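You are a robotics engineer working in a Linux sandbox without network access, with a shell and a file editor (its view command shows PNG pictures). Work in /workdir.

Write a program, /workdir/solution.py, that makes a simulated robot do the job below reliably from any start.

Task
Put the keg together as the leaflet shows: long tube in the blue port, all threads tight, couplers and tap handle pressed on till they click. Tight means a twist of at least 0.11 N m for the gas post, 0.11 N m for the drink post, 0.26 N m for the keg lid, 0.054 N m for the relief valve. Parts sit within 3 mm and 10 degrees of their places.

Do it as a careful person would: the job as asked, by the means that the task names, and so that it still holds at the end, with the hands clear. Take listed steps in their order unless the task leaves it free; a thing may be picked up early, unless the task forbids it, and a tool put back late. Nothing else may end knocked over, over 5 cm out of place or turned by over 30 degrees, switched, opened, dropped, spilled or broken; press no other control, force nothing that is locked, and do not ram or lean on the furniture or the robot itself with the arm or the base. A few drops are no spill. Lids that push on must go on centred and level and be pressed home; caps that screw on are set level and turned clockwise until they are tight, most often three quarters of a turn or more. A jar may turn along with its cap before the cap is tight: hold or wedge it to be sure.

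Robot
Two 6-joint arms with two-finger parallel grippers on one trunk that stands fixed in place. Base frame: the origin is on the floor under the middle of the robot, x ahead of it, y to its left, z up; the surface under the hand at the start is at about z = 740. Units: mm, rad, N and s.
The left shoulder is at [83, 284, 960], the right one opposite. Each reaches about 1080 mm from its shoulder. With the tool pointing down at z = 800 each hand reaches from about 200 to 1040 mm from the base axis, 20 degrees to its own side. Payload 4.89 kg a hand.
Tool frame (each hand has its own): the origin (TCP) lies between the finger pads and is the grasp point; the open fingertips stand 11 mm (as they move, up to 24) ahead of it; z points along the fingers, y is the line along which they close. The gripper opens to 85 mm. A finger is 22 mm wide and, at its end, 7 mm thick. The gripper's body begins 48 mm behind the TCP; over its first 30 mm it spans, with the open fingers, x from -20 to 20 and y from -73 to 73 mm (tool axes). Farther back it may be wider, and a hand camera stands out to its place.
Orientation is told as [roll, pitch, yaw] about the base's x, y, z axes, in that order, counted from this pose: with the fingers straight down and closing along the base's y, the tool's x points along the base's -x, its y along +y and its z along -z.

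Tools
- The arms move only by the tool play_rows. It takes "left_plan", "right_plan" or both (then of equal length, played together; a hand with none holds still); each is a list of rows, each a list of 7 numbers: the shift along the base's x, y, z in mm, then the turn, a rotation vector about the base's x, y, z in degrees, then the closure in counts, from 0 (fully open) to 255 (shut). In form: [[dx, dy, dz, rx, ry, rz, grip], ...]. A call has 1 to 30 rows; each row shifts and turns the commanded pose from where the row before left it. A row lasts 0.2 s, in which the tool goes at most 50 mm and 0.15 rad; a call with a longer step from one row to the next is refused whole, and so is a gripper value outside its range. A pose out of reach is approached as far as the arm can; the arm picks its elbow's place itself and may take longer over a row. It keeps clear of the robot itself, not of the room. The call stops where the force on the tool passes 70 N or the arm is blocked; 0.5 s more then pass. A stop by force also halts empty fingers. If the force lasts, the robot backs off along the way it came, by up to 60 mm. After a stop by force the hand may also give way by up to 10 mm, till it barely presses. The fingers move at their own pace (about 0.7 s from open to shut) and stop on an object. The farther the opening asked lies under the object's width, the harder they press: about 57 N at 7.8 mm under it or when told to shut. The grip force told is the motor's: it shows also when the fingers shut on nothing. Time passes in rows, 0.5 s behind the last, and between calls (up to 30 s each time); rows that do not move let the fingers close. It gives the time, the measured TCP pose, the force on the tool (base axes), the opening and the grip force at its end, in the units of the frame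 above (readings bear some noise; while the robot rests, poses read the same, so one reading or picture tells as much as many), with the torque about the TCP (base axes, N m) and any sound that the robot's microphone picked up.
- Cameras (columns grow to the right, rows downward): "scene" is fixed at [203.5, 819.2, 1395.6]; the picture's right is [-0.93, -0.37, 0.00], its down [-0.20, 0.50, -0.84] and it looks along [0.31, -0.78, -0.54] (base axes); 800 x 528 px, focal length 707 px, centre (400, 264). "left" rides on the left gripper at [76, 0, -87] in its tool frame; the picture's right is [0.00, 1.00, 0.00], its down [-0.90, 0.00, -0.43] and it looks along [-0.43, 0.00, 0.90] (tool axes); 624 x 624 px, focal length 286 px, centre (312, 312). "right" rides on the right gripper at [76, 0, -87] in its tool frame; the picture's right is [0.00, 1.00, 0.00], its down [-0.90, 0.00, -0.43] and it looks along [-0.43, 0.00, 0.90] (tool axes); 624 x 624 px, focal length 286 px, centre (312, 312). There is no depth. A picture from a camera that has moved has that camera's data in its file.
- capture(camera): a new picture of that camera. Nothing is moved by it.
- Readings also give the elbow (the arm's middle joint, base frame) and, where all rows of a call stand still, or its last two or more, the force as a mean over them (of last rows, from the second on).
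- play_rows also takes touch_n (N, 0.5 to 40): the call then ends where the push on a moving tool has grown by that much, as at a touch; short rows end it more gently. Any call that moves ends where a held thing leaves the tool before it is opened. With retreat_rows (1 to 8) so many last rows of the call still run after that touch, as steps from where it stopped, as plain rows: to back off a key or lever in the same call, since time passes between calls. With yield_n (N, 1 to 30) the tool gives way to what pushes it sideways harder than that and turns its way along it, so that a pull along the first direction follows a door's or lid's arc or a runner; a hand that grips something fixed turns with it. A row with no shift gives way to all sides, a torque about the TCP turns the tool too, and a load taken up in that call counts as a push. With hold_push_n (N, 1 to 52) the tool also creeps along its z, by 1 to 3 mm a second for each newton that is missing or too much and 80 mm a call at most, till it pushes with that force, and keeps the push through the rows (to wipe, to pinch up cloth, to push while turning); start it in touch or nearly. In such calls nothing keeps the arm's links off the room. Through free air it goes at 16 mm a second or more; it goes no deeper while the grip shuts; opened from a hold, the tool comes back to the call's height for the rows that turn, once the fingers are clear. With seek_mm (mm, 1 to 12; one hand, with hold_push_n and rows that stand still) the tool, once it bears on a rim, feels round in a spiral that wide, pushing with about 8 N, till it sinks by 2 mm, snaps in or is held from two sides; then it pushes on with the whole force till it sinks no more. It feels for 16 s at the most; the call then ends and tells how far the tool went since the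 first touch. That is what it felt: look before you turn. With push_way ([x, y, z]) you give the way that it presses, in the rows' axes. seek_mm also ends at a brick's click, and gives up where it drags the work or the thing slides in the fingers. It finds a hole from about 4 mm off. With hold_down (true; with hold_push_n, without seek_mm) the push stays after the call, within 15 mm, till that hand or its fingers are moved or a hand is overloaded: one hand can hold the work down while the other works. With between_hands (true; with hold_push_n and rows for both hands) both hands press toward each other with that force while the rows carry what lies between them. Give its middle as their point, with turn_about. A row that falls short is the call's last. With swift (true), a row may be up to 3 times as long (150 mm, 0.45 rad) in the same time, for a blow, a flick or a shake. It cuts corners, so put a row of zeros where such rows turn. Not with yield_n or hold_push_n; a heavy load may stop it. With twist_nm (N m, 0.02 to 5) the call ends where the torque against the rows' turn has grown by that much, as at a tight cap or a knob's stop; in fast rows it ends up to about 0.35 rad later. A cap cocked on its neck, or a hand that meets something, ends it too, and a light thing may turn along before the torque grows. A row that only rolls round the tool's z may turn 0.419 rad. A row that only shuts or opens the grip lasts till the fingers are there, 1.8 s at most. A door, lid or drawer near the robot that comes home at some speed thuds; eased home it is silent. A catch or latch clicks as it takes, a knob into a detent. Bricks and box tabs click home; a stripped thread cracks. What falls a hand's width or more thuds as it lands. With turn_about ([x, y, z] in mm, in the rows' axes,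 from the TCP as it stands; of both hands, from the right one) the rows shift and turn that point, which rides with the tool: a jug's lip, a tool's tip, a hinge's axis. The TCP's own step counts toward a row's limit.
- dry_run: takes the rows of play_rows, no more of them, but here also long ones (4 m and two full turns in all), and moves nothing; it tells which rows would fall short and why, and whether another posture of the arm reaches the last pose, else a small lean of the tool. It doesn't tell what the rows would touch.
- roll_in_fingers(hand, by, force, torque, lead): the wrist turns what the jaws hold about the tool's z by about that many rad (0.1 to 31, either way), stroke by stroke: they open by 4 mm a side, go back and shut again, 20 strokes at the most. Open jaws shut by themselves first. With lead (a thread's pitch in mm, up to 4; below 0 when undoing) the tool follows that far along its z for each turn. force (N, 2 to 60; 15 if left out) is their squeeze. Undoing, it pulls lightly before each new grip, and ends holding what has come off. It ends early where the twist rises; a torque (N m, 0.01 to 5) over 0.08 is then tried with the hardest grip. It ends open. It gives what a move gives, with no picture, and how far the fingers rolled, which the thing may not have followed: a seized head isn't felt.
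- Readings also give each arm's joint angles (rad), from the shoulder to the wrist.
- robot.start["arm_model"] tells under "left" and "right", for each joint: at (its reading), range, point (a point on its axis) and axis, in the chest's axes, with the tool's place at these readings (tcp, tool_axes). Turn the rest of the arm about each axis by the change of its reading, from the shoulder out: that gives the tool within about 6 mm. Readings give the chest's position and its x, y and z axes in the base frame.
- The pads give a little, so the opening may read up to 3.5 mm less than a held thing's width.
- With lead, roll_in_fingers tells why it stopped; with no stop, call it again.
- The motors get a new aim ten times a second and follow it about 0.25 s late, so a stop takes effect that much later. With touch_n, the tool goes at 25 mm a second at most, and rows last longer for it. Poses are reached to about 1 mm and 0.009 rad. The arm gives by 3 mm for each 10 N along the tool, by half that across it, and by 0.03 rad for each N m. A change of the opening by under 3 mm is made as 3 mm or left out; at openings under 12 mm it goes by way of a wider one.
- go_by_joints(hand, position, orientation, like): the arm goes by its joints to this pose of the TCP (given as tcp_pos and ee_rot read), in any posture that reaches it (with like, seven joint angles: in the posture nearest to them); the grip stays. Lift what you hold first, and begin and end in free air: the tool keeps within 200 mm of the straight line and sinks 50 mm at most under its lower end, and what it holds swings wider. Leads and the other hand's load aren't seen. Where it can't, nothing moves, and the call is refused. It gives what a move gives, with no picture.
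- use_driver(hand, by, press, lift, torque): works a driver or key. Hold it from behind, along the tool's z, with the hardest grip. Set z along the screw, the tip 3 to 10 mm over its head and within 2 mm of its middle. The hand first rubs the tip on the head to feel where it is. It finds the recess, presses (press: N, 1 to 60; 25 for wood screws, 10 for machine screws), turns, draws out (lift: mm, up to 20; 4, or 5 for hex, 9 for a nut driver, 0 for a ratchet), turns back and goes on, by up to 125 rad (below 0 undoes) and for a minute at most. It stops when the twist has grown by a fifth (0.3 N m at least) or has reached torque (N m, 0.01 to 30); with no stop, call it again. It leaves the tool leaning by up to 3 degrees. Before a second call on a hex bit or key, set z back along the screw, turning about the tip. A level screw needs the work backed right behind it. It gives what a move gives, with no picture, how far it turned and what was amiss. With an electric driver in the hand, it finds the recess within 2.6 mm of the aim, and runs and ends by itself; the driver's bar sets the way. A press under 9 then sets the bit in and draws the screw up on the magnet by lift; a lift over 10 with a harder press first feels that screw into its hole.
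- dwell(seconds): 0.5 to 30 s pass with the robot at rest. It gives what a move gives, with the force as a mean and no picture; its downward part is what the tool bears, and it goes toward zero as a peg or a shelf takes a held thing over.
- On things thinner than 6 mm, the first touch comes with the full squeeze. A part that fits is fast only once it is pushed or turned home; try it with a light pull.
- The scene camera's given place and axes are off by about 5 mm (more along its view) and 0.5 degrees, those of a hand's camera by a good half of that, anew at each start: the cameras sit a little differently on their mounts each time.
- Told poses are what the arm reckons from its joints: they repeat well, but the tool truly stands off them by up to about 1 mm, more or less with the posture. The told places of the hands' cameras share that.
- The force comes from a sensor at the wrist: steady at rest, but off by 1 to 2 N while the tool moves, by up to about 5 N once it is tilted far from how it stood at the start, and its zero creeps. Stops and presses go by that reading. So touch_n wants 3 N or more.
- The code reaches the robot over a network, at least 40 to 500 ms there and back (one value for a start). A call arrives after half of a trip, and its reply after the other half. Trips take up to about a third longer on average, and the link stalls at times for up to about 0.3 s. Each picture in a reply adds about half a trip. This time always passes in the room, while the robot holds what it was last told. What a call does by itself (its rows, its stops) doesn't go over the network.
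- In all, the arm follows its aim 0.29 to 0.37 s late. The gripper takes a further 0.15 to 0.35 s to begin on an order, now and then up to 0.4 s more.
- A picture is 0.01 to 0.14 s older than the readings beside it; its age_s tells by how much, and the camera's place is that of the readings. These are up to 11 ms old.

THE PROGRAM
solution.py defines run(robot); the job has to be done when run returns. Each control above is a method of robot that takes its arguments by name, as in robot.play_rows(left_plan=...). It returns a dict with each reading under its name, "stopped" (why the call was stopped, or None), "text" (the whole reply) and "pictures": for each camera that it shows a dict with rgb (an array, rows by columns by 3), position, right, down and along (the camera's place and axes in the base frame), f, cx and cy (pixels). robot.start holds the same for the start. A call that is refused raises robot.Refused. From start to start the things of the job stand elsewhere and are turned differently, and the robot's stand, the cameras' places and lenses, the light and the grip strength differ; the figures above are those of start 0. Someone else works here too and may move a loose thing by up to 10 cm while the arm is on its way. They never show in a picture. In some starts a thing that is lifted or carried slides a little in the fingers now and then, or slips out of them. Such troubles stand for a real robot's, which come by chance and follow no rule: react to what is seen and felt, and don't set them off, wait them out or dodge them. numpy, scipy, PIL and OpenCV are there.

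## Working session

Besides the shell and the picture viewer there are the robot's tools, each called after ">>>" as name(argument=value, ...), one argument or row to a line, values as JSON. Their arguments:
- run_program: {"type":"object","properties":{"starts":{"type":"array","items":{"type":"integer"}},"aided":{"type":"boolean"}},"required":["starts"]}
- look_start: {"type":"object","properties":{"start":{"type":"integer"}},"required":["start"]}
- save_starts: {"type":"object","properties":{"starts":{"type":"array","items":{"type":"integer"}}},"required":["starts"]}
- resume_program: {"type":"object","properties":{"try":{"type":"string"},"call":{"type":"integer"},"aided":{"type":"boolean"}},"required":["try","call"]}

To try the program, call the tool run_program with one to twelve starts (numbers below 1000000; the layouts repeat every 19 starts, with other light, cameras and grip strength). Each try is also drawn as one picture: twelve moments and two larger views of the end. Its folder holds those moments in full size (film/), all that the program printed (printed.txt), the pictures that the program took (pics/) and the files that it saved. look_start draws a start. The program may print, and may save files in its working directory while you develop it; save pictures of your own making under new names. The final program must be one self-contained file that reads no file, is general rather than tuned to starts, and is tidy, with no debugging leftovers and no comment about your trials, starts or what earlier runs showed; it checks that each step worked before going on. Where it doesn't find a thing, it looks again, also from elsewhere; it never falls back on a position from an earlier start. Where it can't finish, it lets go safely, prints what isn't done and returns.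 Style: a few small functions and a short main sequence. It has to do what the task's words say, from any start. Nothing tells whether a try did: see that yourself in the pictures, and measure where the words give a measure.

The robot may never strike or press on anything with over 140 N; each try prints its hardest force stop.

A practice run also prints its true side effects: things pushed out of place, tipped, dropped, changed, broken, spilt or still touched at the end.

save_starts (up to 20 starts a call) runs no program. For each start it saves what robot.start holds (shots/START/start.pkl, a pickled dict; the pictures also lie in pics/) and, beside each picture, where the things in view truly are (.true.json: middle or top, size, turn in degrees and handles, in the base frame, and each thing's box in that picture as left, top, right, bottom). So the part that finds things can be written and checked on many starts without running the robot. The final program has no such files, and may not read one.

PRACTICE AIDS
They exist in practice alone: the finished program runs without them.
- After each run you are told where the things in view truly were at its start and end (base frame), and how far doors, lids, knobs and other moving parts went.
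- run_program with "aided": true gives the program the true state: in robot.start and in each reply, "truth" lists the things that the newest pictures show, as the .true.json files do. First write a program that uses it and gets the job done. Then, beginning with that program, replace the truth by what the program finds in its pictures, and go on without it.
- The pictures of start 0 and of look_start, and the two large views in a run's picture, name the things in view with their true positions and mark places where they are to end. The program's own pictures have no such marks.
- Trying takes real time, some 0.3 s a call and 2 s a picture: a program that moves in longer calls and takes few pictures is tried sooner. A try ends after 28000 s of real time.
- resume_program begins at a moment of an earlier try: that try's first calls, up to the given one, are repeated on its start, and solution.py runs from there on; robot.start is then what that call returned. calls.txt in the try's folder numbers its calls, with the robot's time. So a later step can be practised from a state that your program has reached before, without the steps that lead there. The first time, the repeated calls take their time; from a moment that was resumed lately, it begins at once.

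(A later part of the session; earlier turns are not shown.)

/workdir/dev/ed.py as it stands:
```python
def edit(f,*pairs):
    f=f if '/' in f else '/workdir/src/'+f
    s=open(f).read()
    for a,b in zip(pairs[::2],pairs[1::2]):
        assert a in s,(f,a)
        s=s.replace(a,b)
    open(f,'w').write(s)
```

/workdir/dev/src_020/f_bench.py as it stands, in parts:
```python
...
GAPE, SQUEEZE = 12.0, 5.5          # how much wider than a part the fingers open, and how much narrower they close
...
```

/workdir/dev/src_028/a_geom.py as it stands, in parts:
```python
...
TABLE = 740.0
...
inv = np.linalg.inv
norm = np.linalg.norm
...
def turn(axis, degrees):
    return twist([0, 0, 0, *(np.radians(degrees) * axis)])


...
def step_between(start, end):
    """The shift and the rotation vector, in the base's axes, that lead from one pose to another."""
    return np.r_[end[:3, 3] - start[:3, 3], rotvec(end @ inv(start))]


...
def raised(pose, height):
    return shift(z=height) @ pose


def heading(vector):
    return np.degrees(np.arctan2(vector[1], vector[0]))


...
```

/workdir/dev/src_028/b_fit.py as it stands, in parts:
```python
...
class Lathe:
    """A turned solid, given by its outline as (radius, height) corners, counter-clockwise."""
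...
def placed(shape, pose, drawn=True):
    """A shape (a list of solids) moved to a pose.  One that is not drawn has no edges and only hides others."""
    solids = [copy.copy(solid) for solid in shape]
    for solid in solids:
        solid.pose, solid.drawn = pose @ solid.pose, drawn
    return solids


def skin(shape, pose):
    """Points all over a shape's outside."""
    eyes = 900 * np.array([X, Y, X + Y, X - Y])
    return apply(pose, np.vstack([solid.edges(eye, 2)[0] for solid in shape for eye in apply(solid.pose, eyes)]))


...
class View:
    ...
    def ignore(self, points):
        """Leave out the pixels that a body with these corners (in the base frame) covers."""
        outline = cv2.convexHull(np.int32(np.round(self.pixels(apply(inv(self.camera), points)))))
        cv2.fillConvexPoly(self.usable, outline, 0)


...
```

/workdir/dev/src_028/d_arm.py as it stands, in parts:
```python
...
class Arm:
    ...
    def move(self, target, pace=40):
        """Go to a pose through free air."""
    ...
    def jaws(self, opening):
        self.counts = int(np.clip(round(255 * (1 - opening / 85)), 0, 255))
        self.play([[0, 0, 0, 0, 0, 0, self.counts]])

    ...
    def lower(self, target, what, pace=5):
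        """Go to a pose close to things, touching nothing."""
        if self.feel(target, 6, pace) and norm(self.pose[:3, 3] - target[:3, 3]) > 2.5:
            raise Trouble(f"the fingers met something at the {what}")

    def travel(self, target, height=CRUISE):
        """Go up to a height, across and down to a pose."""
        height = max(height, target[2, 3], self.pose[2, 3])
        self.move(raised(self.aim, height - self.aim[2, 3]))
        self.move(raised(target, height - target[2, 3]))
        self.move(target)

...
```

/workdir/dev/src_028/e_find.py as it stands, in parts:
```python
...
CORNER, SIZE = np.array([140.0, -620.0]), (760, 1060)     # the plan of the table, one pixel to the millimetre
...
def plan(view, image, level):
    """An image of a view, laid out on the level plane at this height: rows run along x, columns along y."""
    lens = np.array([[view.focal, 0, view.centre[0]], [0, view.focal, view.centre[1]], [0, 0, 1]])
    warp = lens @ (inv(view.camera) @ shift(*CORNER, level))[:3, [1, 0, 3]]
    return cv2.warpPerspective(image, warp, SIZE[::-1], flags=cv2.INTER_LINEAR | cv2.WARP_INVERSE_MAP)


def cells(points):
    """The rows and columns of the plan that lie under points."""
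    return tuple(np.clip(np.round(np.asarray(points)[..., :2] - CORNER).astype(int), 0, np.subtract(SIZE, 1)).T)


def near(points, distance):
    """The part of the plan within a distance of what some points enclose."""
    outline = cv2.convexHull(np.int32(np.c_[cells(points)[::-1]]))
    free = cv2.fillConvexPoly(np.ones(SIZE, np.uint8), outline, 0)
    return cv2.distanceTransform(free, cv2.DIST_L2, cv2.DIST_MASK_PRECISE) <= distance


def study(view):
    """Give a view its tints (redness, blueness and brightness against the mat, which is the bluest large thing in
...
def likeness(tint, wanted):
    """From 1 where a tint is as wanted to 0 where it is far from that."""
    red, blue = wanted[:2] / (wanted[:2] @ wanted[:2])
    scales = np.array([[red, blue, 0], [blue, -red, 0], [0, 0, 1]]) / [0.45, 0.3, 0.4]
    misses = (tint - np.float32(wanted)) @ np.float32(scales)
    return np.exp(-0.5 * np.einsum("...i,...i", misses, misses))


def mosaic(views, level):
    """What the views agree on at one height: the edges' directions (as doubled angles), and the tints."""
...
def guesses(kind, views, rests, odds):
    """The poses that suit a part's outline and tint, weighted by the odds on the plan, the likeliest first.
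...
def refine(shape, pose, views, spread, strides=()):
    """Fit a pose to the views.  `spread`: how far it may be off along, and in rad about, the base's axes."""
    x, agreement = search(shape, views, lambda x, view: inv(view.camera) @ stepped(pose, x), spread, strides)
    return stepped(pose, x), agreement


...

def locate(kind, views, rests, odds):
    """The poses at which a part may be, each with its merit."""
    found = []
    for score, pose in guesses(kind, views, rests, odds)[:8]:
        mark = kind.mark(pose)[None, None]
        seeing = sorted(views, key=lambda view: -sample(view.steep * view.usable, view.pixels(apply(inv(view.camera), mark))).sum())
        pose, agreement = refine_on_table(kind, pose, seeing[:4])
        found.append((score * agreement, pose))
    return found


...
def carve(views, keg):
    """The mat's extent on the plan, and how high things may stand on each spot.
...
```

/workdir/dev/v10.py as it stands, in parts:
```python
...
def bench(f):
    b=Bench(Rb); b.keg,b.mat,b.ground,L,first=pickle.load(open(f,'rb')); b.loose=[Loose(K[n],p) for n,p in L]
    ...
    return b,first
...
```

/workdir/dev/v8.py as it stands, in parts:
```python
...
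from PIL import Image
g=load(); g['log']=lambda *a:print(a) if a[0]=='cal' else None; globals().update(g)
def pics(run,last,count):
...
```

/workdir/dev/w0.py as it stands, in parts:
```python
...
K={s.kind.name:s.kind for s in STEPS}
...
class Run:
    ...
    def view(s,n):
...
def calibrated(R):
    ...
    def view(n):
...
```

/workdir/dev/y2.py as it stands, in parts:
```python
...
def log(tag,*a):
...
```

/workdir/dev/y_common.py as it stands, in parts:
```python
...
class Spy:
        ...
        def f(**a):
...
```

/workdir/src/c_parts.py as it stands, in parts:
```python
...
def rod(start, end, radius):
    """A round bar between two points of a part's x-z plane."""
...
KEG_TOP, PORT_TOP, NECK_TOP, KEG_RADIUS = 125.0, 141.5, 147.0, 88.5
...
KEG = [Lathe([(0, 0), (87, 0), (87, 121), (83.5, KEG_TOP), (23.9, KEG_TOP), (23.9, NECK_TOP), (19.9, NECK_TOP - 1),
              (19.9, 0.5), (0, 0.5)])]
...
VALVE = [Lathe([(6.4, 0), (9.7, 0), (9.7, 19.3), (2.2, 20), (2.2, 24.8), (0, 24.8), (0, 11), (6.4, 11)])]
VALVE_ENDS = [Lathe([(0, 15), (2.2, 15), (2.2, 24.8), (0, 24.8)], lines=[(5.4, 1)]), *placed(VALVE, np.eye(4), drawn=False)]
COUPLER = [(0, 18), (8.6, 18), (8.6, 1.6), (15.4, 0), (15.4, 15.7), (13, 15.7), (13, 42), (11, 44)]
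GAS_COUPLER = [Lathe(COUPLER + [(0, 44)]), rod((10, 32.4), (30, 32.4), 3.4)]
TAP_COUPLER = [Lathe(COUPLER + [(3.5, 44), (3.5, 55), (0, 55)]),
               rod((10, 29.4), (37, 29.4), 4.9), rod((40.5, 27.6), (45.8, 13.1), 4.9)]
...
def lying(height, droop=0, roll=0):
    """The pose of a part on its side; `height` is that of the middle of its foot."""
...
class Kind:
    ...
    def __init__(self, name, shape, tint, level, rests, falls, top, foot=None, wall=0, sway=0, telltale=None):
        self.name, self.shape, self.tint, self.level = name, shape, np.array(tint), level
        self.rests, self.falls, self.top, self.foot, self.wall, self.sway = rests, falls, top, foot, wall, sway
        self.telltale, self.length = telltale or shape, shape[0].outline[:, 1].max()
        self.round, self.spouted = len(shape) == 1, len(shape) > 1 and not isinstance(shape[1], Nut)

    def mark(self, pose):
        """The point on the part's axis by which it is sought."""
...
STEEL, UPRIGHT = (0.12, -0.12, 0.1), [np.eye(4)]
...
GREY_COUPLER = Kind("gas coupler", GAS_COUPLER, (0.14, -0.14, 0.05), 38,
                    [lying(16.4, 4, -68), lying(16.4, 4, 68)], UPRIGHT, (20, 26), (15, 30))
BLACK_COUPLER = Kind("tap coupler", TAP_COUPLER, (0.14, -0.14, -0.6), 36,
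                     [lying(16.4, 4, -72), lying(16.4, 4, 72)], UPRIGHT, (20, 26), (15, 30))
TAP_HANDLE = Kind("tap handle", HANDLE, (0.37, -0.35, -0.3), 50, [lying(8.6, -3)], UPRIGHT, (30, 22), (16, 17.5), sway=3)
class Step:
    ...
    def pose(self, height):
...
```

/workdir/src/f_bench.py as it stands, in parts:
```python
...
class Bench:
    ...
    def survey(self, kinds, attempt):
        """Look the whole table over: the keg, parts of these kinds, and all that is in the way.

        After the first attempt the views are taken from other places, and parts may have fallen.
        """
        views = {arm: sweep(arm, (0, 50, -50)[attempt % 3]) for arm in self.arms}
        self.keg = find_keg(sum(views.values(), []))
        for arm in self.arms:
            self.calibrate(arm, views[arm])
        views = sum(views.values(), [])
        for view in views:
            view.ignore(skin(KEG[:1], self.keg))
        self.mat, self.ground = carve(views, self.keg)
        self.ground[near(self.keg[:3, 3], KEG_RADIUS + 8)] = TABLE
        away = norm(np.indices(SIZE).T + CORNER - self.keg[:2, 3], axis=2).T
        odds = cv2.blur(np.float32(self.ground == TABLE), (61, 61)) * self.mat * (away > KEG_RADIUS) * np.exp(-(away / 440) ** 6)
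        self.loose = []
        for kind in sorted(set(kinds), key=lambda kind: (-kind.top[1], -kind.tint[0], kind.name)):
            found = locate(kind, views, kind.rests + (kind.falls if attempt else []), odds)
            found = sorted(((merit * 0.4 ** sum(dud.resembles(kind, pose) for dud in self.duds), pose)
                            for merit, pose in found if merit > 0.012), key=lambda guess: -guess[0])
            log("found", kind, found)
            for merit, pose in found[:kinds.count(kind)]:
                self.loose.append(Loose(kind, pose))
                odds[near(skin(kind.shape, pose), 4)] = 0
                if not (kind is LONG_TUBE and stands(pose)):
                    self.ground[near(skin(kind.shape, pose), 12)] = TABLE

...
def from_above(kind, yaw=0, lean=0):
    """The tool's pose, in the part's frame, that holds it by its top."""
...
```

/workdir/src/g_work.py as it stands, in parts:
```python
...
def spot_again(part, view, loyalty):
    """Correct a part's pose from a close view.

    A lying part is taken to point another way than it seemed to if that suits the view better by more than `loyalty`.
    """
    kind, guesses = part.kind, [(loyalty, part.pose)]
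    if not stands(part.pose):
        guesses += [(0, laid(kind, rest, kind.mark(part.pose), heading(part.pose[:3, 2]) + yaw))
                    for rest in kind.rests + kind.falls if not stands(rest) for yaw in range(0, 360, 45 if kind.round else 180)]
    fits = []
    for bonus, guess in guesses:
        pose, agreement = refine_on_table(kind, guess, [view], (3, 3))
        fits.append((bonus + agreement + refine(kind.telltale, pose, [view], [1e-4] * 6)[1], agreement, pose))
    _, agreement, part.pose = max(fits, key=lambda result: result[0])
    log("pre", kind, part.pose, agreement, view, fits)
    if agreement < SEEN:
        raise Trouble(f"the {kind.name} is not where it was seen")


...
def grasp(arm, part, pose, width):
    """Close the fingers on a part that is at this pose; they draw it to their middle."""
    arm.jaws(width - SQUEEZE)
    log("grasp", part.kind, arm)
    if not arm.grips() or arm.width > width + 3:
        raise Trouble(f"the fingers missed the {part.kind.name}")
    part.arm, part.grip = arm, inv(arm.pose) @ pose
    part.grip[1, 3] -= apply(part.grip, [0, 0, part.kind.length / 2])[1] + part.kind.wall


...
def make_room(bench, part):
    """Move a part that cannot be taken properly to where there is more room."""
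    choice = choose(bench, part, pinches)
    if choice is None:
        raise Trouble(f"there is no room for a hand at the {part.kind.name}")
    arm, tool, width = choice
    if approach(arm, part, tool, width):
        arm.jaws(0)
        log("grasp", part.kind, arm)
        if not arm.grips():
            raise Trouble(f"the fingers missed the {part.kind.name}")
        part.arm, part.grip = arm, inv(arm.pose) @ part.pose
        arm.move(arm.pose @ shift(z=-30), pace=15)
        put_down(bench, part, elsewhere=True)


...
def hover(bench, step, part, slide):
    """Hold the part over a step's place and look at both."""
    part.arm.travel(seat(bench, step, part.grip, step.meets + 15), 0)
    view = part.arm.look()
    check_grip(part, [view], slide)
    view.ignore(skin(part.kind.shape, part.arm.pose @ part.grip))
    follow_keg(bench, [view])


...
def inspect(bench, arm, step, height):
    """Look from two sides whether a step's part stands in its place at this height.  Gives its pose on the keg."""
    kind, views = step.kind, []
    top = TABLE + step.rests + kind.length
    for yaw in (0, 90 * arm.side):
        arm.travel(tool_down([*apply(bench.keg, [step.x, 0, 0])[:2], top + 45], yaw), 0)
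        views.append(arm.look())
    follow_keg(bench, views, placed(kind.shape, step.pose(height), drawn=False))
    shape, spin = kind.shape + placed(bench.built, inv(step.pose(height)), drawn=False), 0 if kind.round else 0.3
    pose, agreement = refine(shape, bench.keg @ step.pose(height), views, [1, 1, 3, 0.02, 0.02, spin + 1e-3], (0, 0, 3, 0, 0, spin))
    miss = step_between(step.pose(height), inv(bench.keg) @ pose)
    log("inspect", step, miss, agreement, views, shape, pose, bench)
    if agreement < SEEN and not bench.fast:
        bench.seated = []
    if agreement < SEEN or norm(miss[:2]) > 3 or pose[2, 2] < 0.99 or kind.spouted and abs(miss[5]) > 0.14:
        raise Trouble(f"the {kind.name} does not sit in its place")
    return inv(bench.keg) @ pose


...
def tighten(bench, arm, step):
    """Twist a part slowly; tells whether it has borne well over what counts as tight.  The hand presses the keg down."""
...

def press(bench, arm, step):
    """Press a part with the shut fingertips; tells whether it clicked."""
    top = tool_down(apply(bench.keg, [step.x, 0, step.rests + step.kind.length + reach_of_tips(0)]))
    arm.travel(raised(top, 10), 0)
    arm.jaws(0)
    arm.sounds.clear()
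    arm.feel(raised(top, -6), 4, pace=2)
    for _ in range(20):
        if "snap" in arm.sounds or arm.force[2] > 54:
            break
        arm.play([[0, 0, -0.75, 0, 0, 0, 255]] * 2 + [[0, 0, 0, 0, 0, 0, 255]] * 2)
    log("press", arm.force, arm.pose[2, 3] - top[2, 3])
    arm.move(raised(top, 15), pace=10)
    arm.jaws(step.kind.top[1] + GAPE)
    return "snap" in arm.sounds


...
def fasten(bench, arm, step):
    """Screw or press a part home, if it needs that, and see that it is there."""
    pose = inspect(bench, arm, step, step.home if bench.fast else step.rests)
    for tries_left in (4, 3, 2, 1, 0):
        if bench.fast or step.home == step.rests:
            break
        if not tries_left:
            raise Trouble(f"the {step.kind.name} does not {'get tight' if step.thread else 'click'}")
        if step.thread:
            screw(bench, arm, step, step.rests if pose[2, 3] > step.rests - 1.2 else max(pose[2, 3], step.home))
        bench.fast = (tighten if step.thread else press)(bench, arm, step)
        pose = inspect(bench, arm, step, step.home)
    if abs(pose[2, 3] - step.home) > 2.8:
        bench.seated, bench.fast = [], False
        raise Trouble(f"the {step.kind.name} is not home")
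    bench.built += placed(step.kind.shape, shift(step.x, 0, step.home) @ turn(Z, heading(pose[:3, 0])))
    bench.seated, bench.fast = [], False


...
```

View /workdir/view/m.jpg

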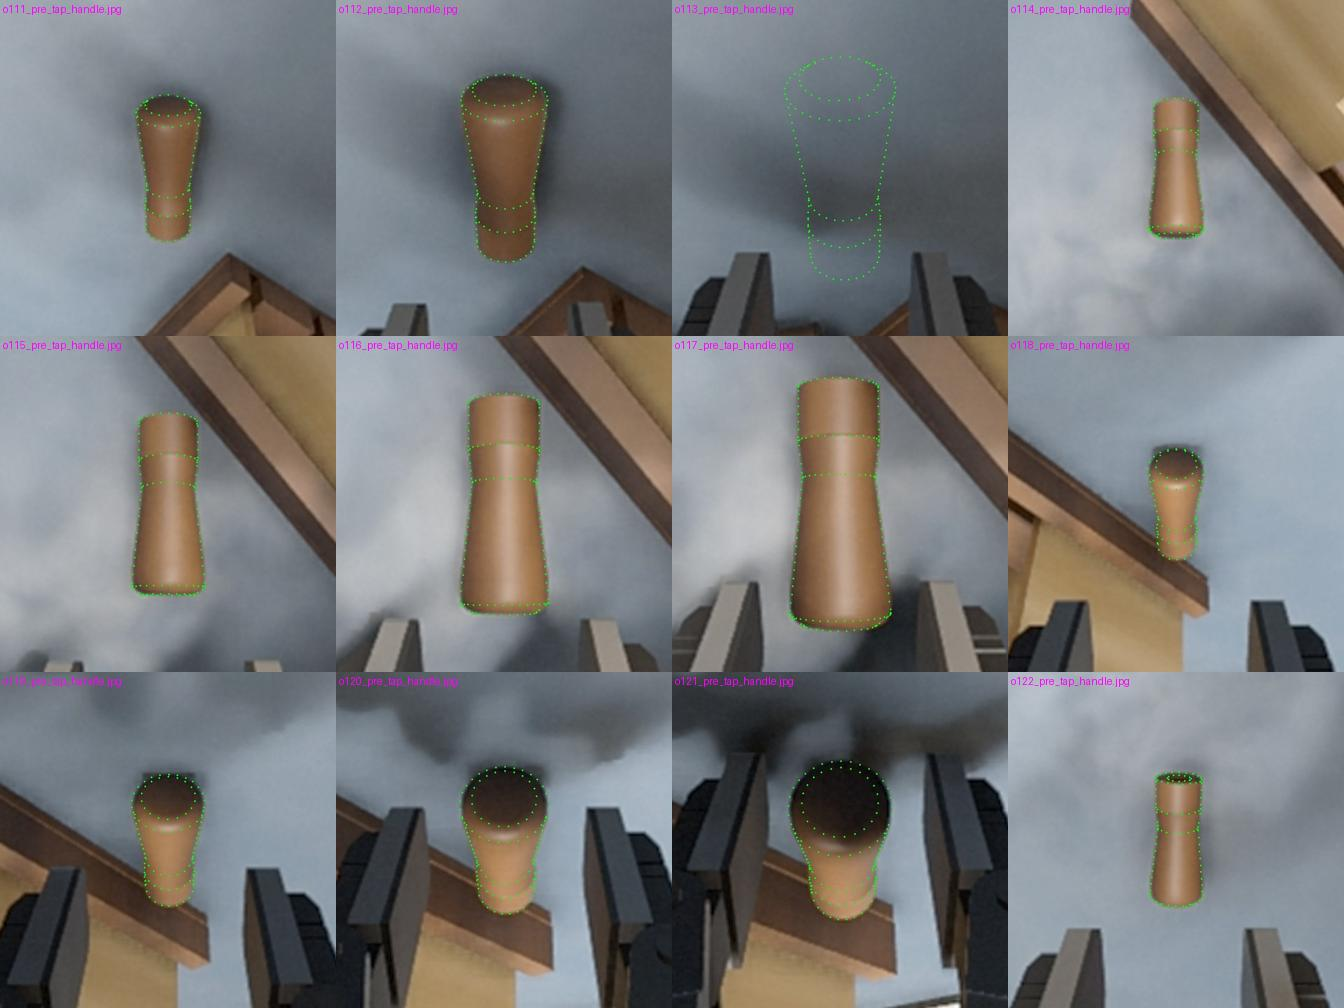

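```bash
cd /workdir; cat > /tmp/e.py <<'E'
from ed import edit
edit('c_parts.py',
'rod((10, 32.4), (30, 32.4), 3.4)','rod((10, 32), (29.6, 32), 4)',
'VALVE_ENDS = [Lathe([(0, 15), (2.2, 15), (2.2, 24.8), (0, 24.8)], lines=[(5.4, 1)]), *placed(VALVE, np.eye(4), drawn=False)]','VALVE_ENDS = [Lathe([(0, 15), (2.2, 15), (2.2, 24.8), (0, 24.8)], lines=[(5.4, 1)])]',
'''        self.telltale, self.length = telltale or shape, shape[0].outline[:, 1].max()
''','''        self.telltale = telltale + placed(shape[:1], np.eye(4), drawn=False) if telltale else shape
        self.length = shape[0].outline[:, 1].max()
''',
'lying(16.4, 4, 68)], UPRIGHT, (20, 26), (15, 30))','lying(16.4, 4, 68)], UPRIGHT, (20, 26), (15, 30), telltale=GAS_COUPLER[1:])',
'lying(16.4, 4, 72)], UPRIGHT, (20, 26), (15, 30))','lying(16.4, 4, 72)], UPRIGHT, (20, 26), (15, 30), telltale=TAP_COUPLER[1:])')
edit('e_find.py',
'''def locate(''','''def pointing(kind, pose, views):
    """How well the edges that show which way a part points agree with the views."""
    return refine(kind.telltale, pose, views, [1e-4] * 6)[1]


def spun(kind, pose, views):
    """A part's pose, turned about its axis till its spout, if it has one, is where the views show it."""
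    if not kind.spouted:
        return pose
    return pose @ turn(Z, max(range(-24, 25), key=lambda angle: pointing(kind, pose @ turn(Z, angle), views) - abs(angle) / 1000))


def locate(''')
edit('f_bench.py',
'''        odds = cv2.blur(np.float32(self.ground == TABLE), (61, 61)) * self.mat * (away > KEG_RADIUS) * np.exp(-(away / 440) ** 6)
''','''        bare = self.ground == TABLE
        odds = cv2.blur(np.float32(bare), (61, 61)) * (self.mat | bare) * (away > KEG_RADIUS) * np.exp(-(away / 440) ** 6)
''')
edit('g_work.py',
'refine(kind.telltale, pose, [view], [1e-4] * 6)[1], agreement','pointing(kind, pose, [view]), agreement',
'''        arm.jaws(0)
        log("grasp", part.kind, arm)
''','''        arm.jaws(width - SQUEEZE)
        while arm.squeeze < 15 and arm.counts < 255:
            arm.jaws(arm.width - SQUEEZE)
        log("grasp", part.kind, arm)
''',
'''    view.ignore(skin(part.kind.shape, part.arm.pose @ part.grip))
''','''    pose = spun(part.kind, part.arm.pose @ part.grip, [view])
    part.grip = inv(part.arm.pose) @ pose
    view.ignore(skin(part.kind.shape, pose))
''',
'''    miss = step_between(step.pose(height), inv(bench.keg) @ pose)
''','''    pose = spun(kind, pose, views)
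    miss = step_between(step.pose(height), inv(bench.keg) @ pose)
''',
' or kind.spouted and abs(miss[5]) > 0.14:',':',
'''def press(''','''def swivel(bench, arm, step, pose):
    """Turn a part that rests on the keg at this pose till its spout points the way it should."""
    kind, goal = step.kind, bench.keg @ step.pose(pose[2, 3])
    way = min((from_above(kind, yaw) for yaw in (0, 180)), key=lambda way: (goal @ way)[0, 0])
    tool = goal @ turn(Z, heading(pose[:3, 0]) - step.spin) @ way
    arm.travel(raised(tool, kind.length - kind.top[0] + 6), 0)
    arm.lower(tool, kind.name)
    arm.jaws(kind.top[1] - SQUEEZE)
    arm.move(goal @ way)
    arm.jaws(kind.top[1] + GAPE)


def press(''',
'''        bench.fast = (tighten if step.thread else press)(bench, arm, step)
''','''            bench.fast = tighten(bench, arm, step)
        elif step.kind.spouted and abs(heading(pose[:3, 0]) - step.spin) > 3.5:
            swivel(bench, arm, step, pose)
        else:
            bench.fast = press(bench, arm, step)
''')
E
dev/py /tmp/e.py; dev/build.sh a-g dev/y_common.py dev/y2.py; cat dev/v7.py; ls runs | grep 02[234]
```

```text
1384 solution.py
import os; os.environ['OMP_NUM_THREADS']=os.environ['OPENBLAS_NUM_THREADS']='1'
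from util import *
import cv2,resource; cv2.setNumThreads(1)
g=load(); globals().update(g); NAMES={'long tube':'long dip tube','short tube':'short gas tube','poppet':'sprung poppet','gasket':'neck gasket','lid':'keg lid'}
for run in sys.argv[1:]:
    t=time.time(); V,T,cal=shots(g,run); far=[study(v) for v in list(V.values())[:20]]; keg=cal['left'][1]; del V
    for v in far: v.ignore(skin(KEG[:1],keg))
    mat,ground=carve(far,keg); ground[near(keg[:3,3],KEG_RADIUS+8)]=TABLE
    away = norm(np.indices(SIZE).T + CORNER - keg[:2, 3], axis=2).T
    odds = cv2.blur(np.float32(ground == TABLE), (61, 61)) * mat * (away > KEG_RADIUS) * np.exp(-(away / 440) ** 6)
    kinds=[s.kind for s in STEPS]; print(run)
    for k in sorted(set(kinds), key=lambda kind: (-kind.top[1], -kind.tint[0], kind.name)):
        t=time.time(); f=locate(k,far,k.rests+k.falls,odds); n=kinds.count(k)
        print('  %-13s %2.0fs'%(k.name,time.time()-t),*['%.3f%s@%d'%(m,'S' if stands(p) else 'L',norm(k.mark(p)-k.mark(f[0][1]))) for m,p in f[:4]],flush=True)
        for m,p in f[:n]: odds[near(skin(k.shape,p),4)]=0
022_start6
023_start6
024_start39
024_start40
024_start41
024_start42
024_start43
024_start47
024_start50
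024_start51
024_start52
024_start53
024_start54
024_start55
```

```bash
cd /workdir; sed -i "s/g\['log'\]=lambda \*a:print(a) if a\[0\]=='cal' else None/g['log']=lambda *a:print(a[1].name,[(round(float(m),3),a[1].mark(p)[:2].round().tolist(),'SL'[not g['stands'](p)]) for m,p in a[2][:3]]) if a[0]=='found' else None/" dev/v8.py; (dev/py v8.py 029_start24 0 0 85 85 > /tmp/a0.txt & dev/py v8.py 029_start68 0 0 85 85 > /tmp/a1.txt; wait); cat /tmp/a0.txt /tmp/a1.txt | cut -c1-200
```

```text
lid [(0.155, [459.0, -334.0], 'S')]
gas coupler [(0.104, [341.0, -124.0], 'L'), (0.085, [341.0, -124.0], 'L'), (0.021, [637.0, -274.0], 'L')]
tap coupler [(0.121, [668.0, -264.0], 'L'), (0.085, [668.0, -264.0], 'L'), (0.019, [662.0, -279.0], 'S')]
gas post [(0.031, [545.0, 181.0], 'L'), (0.022, [334.0, 68.0], 'L'), (0.021, [348.0, -302.0], 'L')]
tap handle [(0.182, [352.0, -304.0], 'L'), (0.018, [386.0, 107.0], 'L'), (0.017, [405.0, -428.0], 'L')]
drink post [(0.073, [334.0, 68.0], 'L'), (0.013, [346.0, 61.0], 'S')]
relief valve [(0.157, [612.0, -358.0], 'L'), (0.041, [611.0, -355.0], 'S'), (0.017, [389.0, 118.0], 'L')]
long tube [(0.054, [286.0, 113.0], 'L'), (0.05, [286.0, -68.0], 'L'), (0.047, [287.0, -205.0], 'L')]
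short tube [(0.169, [319.0, 22.0], 'S'), (0.03, [760.0, -18.0], 'L'), (0.023, [543.0, 106.0], 'L')]
gasket [(0.135, [421.0, -245.0], 'S')]
poppet [(0.093, [596.0, 132.0], 'S'), (0.076, [623.0, 94.0], 'S'), (0.021, [761.0, -2.0], 'L')]
[('long tube', [288.0, 46.0, 744.0], np.False_), ('short tube', [319.0, 22.0, 740.0], np.True_), ('gasket', [421.0, -245.0, 740.0], np.True_), ('poppet', [596.0, 132.0, 740.0], np.True_), ('poppet', [
lid [(0.118, [524.0, -93.0], 'S')]
gas coupler [(0.117, [268.0, 19.0], 'L'), (0.087, [267.0, 19.0], 'L'), (0.028, [544.0, 319.0], 'L')]
tap coupler [(0.108, [274.0, -149.0], 'L'), (0.077, [274.0, -149.0], 'L'), (0.015, [291.0, -142.0], 'S')]
gas post [(0.097, [545.0, 321.0], 'L'), (0.021, [525.0, -173.0], 'L'), (0.016, [552.0, 330.0], 'S')]
tap handle [(0.163, [520.0, -175.0], 'L'), (0.027, [286.0, 407.0], 'L'), (0.027, [178.0, 286.0], 'L')]
drink post [(0.055, [407.0, 345.0], 'L'), (0.013, [393.0, 337.0], 'S')]
relief valve [(0.155, [348.0, -125.0], 'L'), (0.032, [351.0, -125.0], 'S'), (0.027, [318.0, 245.0], 'L')]
long tube [(0.063, [258.0, 382.0], 'L'), (0.063, [637.0, 156.0], 'L'), (0.06, [248.0, 381.0], 'L')]
short tube [(0.144, [585.0, 48.0], 'S'), (0.026, [626.0, -41.0], 'L'), (0.026, [281.0, -191.0], 'L')]
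gasket [(0.103, [257.0, -67.0], 'S')]
poppet [(0.084, [603.0, 211.0], 'S'), (0.053, [589.0, -17.0], 'S'), (0.026, [184.0, 246.0], 'S')]
[('long tube', [325.0, 386.0, 744.0], np.False_), ('short tube', [585.0, 48.0, 740.0], np.True_), ('gasket', [257.0, -67.0, 740.0], np.True_), ('poppet', [603.0, 211.0, 740.0], np.True_), ('poppet', [
```

```bash
cd /workdir; cat > /tmp/t.py <<'E'
from w0 import *
R=calibrated(Run('029_start24')); ns=[p[0] for p in R.P][:20]; V=[study(R.view(n)) for n in ns]
keg=[f for f in R.F if f[1]=='keg'][0][5]
for v in V: v.ignore(skin(KEG[:1],keg))
mat,ground=carve(V,keg); ground[near(keg[:3,3],KEG_RADIUS+8)]=TABLE
away = norm(np.indices(SIZE).T + CORNER - keg[:2, 3], axis=2).T; bare=ground==TABLE
odds = cv2.blur(np.float32(bare), (61, 61)) * (mat|bare) * (away > KEG_RADIUS) * np.exp(-(away / 440) ** 6)
kind=K['gas post']; edges,tint=mosaic(V,TABLE+10.4)
w=[plan(v,v.steep*v.usable,TABLE+10)[...,None] for v in V]; rgb=sum(plan(v,v.image,TABLE+10)*x for v,x in zip(V,w))/(sum(w)+1e-3)
im=np.hstack([rgb[:,500:],np.dstack([odds[:,500:]*255]*3),np.dstack([likeness(tint,kind.tint)[:,500:]*255]*3)])
Image.fromarray(np.uint8(im)).save('/workdir/view/m.jpg')
print(odds[cells([533,189])],tint[cells([536,182])],kind.tint)
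for s,p in guesses(kind,V,kind.rests,odds)[:6]: print(s,kind.mark(p),heading(p[:3,2]))
for s,p in guesses(kind,V,kind.rests,odds*0+1)[:6]: print(s,kind.mark(p),heading(p[:3,2]))
E
dev/py /tmp/t.py
```

```text
0.7816324880788806 [ 0.78 -0.21 -0.08] [ 0.76 -0.21 -0.2 ]
0.1355051986087963 [545.  180.  750.4] 12.000000000000002
0.0796980147107565 [ 347.  -302.   750.4] -12.000000000000032
0.05516579593007764 [ 633.  -267.   750.4] 156.0
0.05476687938169526 [388.  111.  750.4] -108.00000000000001
0.051609803481327605 [333.   68.  750.4] 156.0
0.04541060873965158 [ 340.  -121.   750.4] -59.99999999999999
0.15448031833793419 [533.  186.  750.4] 108.0
0.10671931435530269 [ 401.  -531.   750.4] -12.000000000000032
0.10448251977110079 [ 402.  -494.   750.4] -12.000000000000032
0.10022190078361692 [ 585.  -531.   750.4] -167.99999999999997
0.09651159379784247 [ 401.  -457.   750.4] -12.000000000000032
0.0929563506072224 [ 347.  -302.   750.4] -12.000000000000032
```

View /workdir/view/m.jpg

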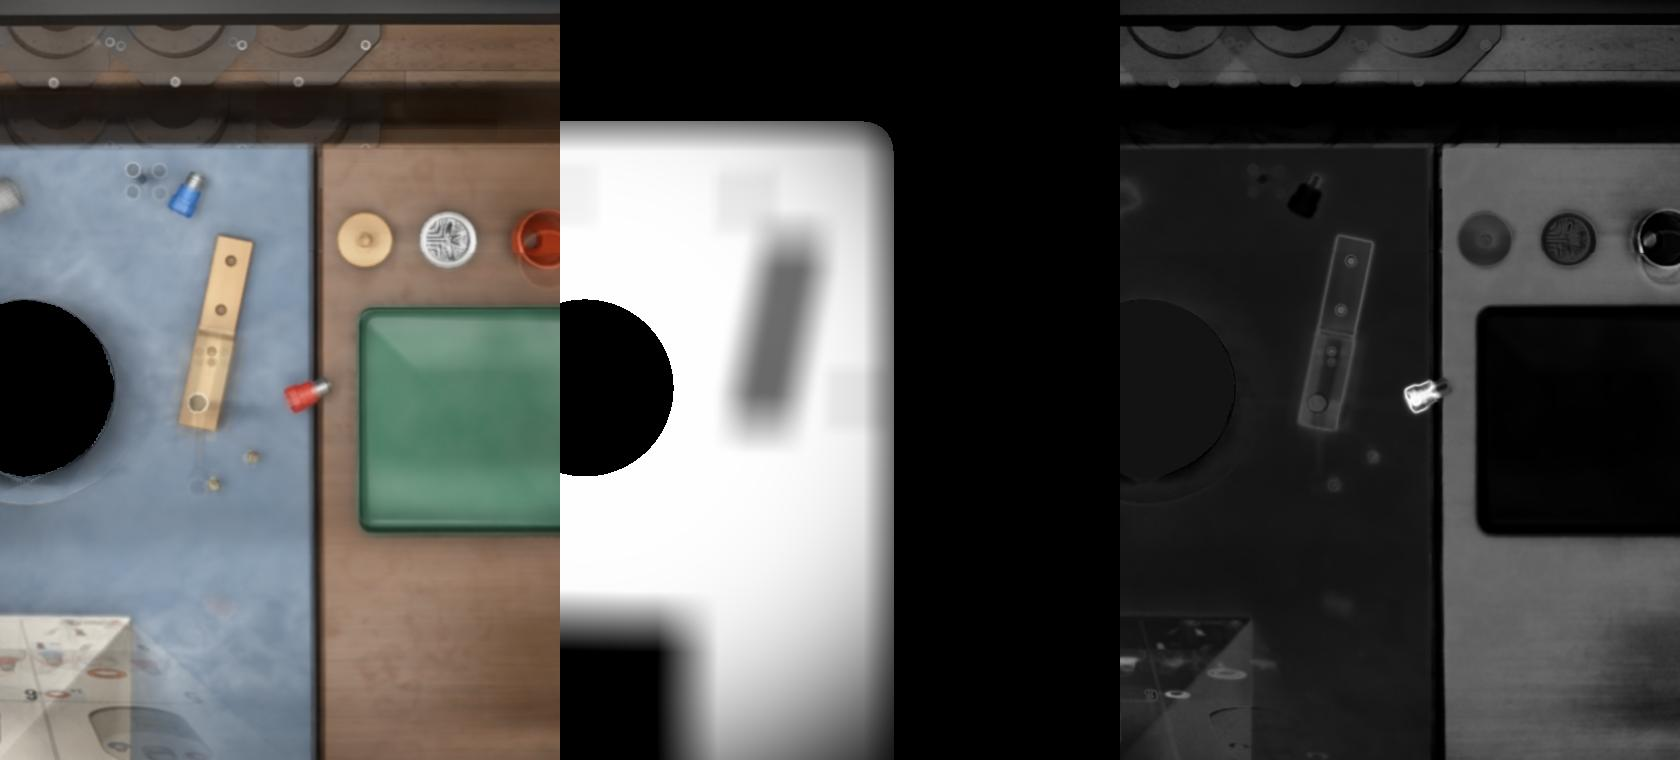

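```bash
cd /workdir; wc -l src/*.py; cat src/e_find.py
```

```text
   77 src/a_geom.py
  171 src/b_fit.py
   97 src/c_parts.py
  174 src/d_arm.py
  178 src/e_find.py
  226 src/f_bench.py
  385 src/g_work.py
 1308 total
# ---------------------------------------------------------------- finding things in the pictures

CORNER, SIZE = np.array([140.0, -620.0]), (760, 1060)     # the plan of the table, one pixel to the millimetre
SEEN, KEG_SEEN = 0.28, 0.33                               # a thing is there if this share of its edges agrees


def plan(view, image, level):
    """An image of a view, laid out on the level plane at this height: rows run along x, columns along y."""
    lens = np.array([[view.focal, 0, view.centre[0]], [0, view.focal, view.centre[1]], [0, 0, 1]])
    warp = lens @ (inv(view.camera) @ shift(*CORNER, level))[:3, [1, 0, 3]]
    return cv2.warpPerspective(image, warp, SIZE[::-1], flags=cv2.INTER_LINEAR | cv2.WARP_INVERSE_MAP)


def cells(points):
    """The rows and columns of the plan that lie under points."""
    return tuple(np.clip(np.round(np.asarray(points)[..., :2] - CORNER).astype(int), 0, np.subtract(SIZE, 1)).T)


def near(points, distance):
    """The part of the plan within a distance of what some points enclose."""
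    outline = cv2.convexHull(np.int32(np.c_[cells(points)[::-1]]))
    free = cv2.fillConvexPoly(np.ones(SIZE, np.uint8), outline, 0)
    return cv2.distanceTransform(free, cv2.DIST_L2, cv2.DIST_MASK_PRECISE) <= distance


def study(view):
    """Give a view its tints (redness, blueness and brightness against the mat, which is the bluest large thing in
    sight) and a weight for each pixel that favours the ones which look straight down."""
    colour = np.log(view.image + 8) @ np.float32([[1, 0, 1 / 3], [-1, -1, 1 / 3], [0, 1, 1 / 3]])
    spots = view.pixels(apply(inv(view.camera), grid(np.arange(220, 800, 8), np.arange(-500, 300, 8), [TABLE])))[None]
    seen = sample(colour, spots)[sample(view.usable, spots) > 0]
    blue = seen @ [-1, 1, 0]
    view.tints = colour - np.median(seen[blue >= np.percentile(blue, 70)], 0)
    rows, columns = np.indices(view.usable.shape)
    rays = np.dstack([columns - view.centre[0], rows - view.centre[1], 0 * rows + view.focal]) @ view.camera[:3, :3].T
    view.steep = np.float32(np.exp(-5 * (rays[..., 0] ** 2 + rays[..., 1] ** 2) / np.minimum(rays[..., 2], -1) ** 2))
    return view


def likeness(tint, wanted):
    """From 1 where a tint is as wanted to 0 where it is far from that."""
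    red, blue = wanted[:2] / (wanted[:2] @ wanted[:2])
    scales = np.array([[red, blue, 0], [blue, -red, 0], [0, 0, 1]]) / [0.45, 0.3, 0.4]
    misses = (tint - np.float32(wanted)) @ np.float32(scales)
    return np.exp(-0.5 * np.einsum("...i,...i", misses, misses))


def mosaic(views, level):
    """What the views agree on at one height: the edges' directions (as doubled angles), and the tints."""
    total, weights = np.zeros(SIZE + (5,), np.float32), np.full(SIZE + (1,), 0.02, np.float32)
    for view in views:
        image, weight = plan(view, np.log(view.image + 25), level), plan(view, view.steep * view.usable, level)[..., None]
        gx, gy = (cv2.Sobel(image, cv2.CV_32F, dx, 1 - dx, scale=1 / 8) for dx in (0, 1))
        xx, xy, yy = (np.einsum("ijk,ijk->ij", a, b) for a, b in ((gx, gx), (gx, gy), (gy, gy)))
        edges = np.dstack([xx - yy, 2 * xy]) / (xx + yy + 0.03 ** 2)[..., None]
        total += weight * np.dstack([edges, plan(view, view.tints, level)])
        weights += weight
    return np.split(total / weights, [2], axis=2)


def stencil(shape, pose, level):
    """Three kernels for a shape seen from above: its edges near one height as `mosaic` gives them, and its body."""
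    points, tangents = visible_edges(shape, apply(inv(pose), [0, 0, 600]), 0.7)
    points, tangents = apply(pose, points), tangents @ pose[:3, :3].T
    weight = np.exp(-((points[:, 2] - level) / 8) ** 2) * norm(tangents[:, :2], axis=1)
    angle = 2 * np.arctan2(tangents[:, 0], -tangents[:, 1])
    half = int(np.abs(points[:, :2]).max()) + 11
    across = np.arange(-half, half + 1)
    edges = np.zeros((len(across), len(across), 2), np.float32)
    np.add.at(edges, tuple(np.round(points[:, :2] + half).astype(int).T),
              weight[:, None] * np.c_[np.cos(angle), np.sin(angle)] / weight.sum())
    room = apply(inv(pose), grid(across, across, level + np.arange(-6, 16, 1.5)))
    body = np.any([solid.contains(room) for solid in shape], 0).reshape(len(across), len(across), -1).any(2)
    gap = ndimage.distance_transform_edt(~body)
    around = (gap > 4) & (gap < 10)
    return cv2.split(np.dstack([cv2.GaussianBlur(edges, (0, 0), 0.8), body / body.sum() - around / around.sum()]))


def laid(kind, rest, place, yaw):
    """The pose of a part that rests on the table in some way, with its mark over a place."""
    return shift(*place[:2], TABLE) @ turn(Z, yaw) @ shift(*-kind.mark(rest)[:2]) @ rest


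def guesses(kind, views, rests, odds):
    """The poses that suit a part's outline and tint, weighted by the odds on the plan, the likeliest first.

    The round outline of a standing part is more easily matched by chance, and counts half.
    """
    found = []
    for rest in rests:
        level = kind.mark(rest)[2]
        edges, tint = mosaic(views, TABLE + level)
        layers = [*cv2.split(edges), likeness(tint, kind.tint)]
        best = best_yaw = np.zeros(SIZE)
        for yaw in [0] if kind.round and stands(rest) else range(0, 360, min(12, int(600 / kind.length))):
            kernels = stencil(kind.shape, raised(laid(kind, rest, (0, 0), yaw), -TABLE), level)
            cosine, sine, contrast = (cv2.filter2D(layer, -1, kernel) for layer, kernel in zip(layers, kernels))
            score = odds * (cosine + sine) * np.sqrt(np.maximum(contrast, 0) + 0.04) * (0.5 if stands(rest) else 1)
            best, best_yaw = np.maximum(best, score), np.where(score > best, yaw, best_yaw)
        for at in map(tuple, np.argwhere((best == ndimage.maximum_filter(best, 25)) & (best > 0.015))):
            found.append((best[at], laid(kind, rest, CORNER + at, best_yaw[at])))
    return sorted(found, key=lambda guess: -guess[0])


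def refine(shape, pose, views, spread, strides=()):
    """Fit a pose to the views.  `spread`: how far it may be off along, and in rad about, the base's axes."""
    x, agreement = search(shape, views, lambda x, view: inv(view.camera) @ stepped(pose, x), spread, strides)
    return stepped(pose, x), agreement


def refine_on_table(kind, pose, views, strides=()):
    spin = 0.003 if kind.round and stands(pose) else 0.15
    return refine(kind.shape, pose, views, [2, 2, 0.3, 0.003, 0.003, spin], strides)


def pointing(kind, pose, views):
    """How well the edges that show which way a part points agree with the views."""
    return refine(kind.telltale, pose, views, [1e-4] * 6)[1]


def spun(kind, pose, views):
    """A part's pose, turned about its axis till its spout, if it has one, is where the views show it."""
    if not kind.spouted:
        return pose
    return pose @ turn(Z, max(range(-24, 25), key=lambda angle: pointing(kind, pose @ turn(Z, angle), views) - abs(angle) / 1000))


def locate(kind, views, rests, odds):
    """The poses at which a part may be, each with its merit."""
    found = []
    for score, pose in guesses(kind, views, rests, odds)[:8]:
        mark = kind.mark(pose)[None, None]
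        seeing = sorted(views, key=lambda view: -sample(view.steep * view.usable, view.pixels(apply(inv(view.camera), mark))).sum())
        pose, agreement = refine_on_table(kind, pose, seeing[:4])
        found.append((score * agreement, pose))
    return found


def find_keg(views):
    """The keg's rough pose: its place from the rims on its top, its turn from the blue and the red disc."""
    edges, tint = mosaic(views, TABLE + KEG_TOP)
    x, y = np.indices((181, 181)) - 90
    angle, radius = np.arctan2(y, x), np.hypot(x, y)
    rims = np.exp(-((radius - 85) / 3) ** 2) + np.exp(-((radius - 22) / 3) ** 2)
    score = sum(cv2.filter2D(edges[..., i], -1, rims * wave(2 * angle)) for i, wave in enumerate((np.cos, np.sin)))
    centre = CORNER + np.unravel_index(np.argmax(score), SIZE)
    blue, spots = tint @ [-1, 1, 0], grid(*[range(-28, 29)] * 2, [0])
    disc, around = norm(spots, axis=1) < 18, norm(spots, axis=1) > 20

    def suits(pose):
        ports = [blue[cells(apply(pose, spots + [x, 0, 0]))] for x in (BLUE, RED)]
        return np.diff([port[around].mean() - port[disc].mean() for port in ports])[0]

    return max((shift(*centre, TABLE) @ turn(Z, yaw) for yaw in range(0, 360, 2)), key=suits)


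def bare_mat(view):
    red, blue, bright = cv2.split(cv2.blur(view.tints, (3, 3)))
    mask = (abs(red - blue) < 0.15) & (abs(red + blue) < 0.09) & (bright > -1.3) & (view.image.max(2) < 240)
    labels, _ = ndimage.label(ndimage.binary_opening(mask & (view.usable > 0), iterations=2))
    return np.uint8((labels > 0) & (np.bincount(labels.ravel())[labels] > 1500))


def carve(views, keg):
    """The mat's extent on the plan, and how high things may stand on each spot.

    Wherever a view shows bare mat, the air on the way to it is free.  Near and to the left of the mat all is low.
    """
    mats = [bare_mat(view) for view in views]
    heights = np.full(SIZE, 280, np.float32)
    for level in [*range(272, 60, -8), *range(60, -1, -4)]:
        heights[np.any([plan(view, mat, TABLE + level) for view, mat in zip(views, mats)], 0)] = level
    row, column = cells(keg[:3, 3])
    front = max(np.flatnonzero((heights[:row] == 0).mean(1) < 0.15), default=0)
    left = column + min(np.flatnonzero((heights[:, column:] == 0).mean(0) < 0.05), default=SIZE[1])
    mat = np.zeros(SIZE, bool)
    mat[front + 12:, :left - 12] = True
    return mat, TABLE + np.where(mat, heights, np.clip(2 * ndimage.distance_transform_edt(~mat) - 60, 0, 60))
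```

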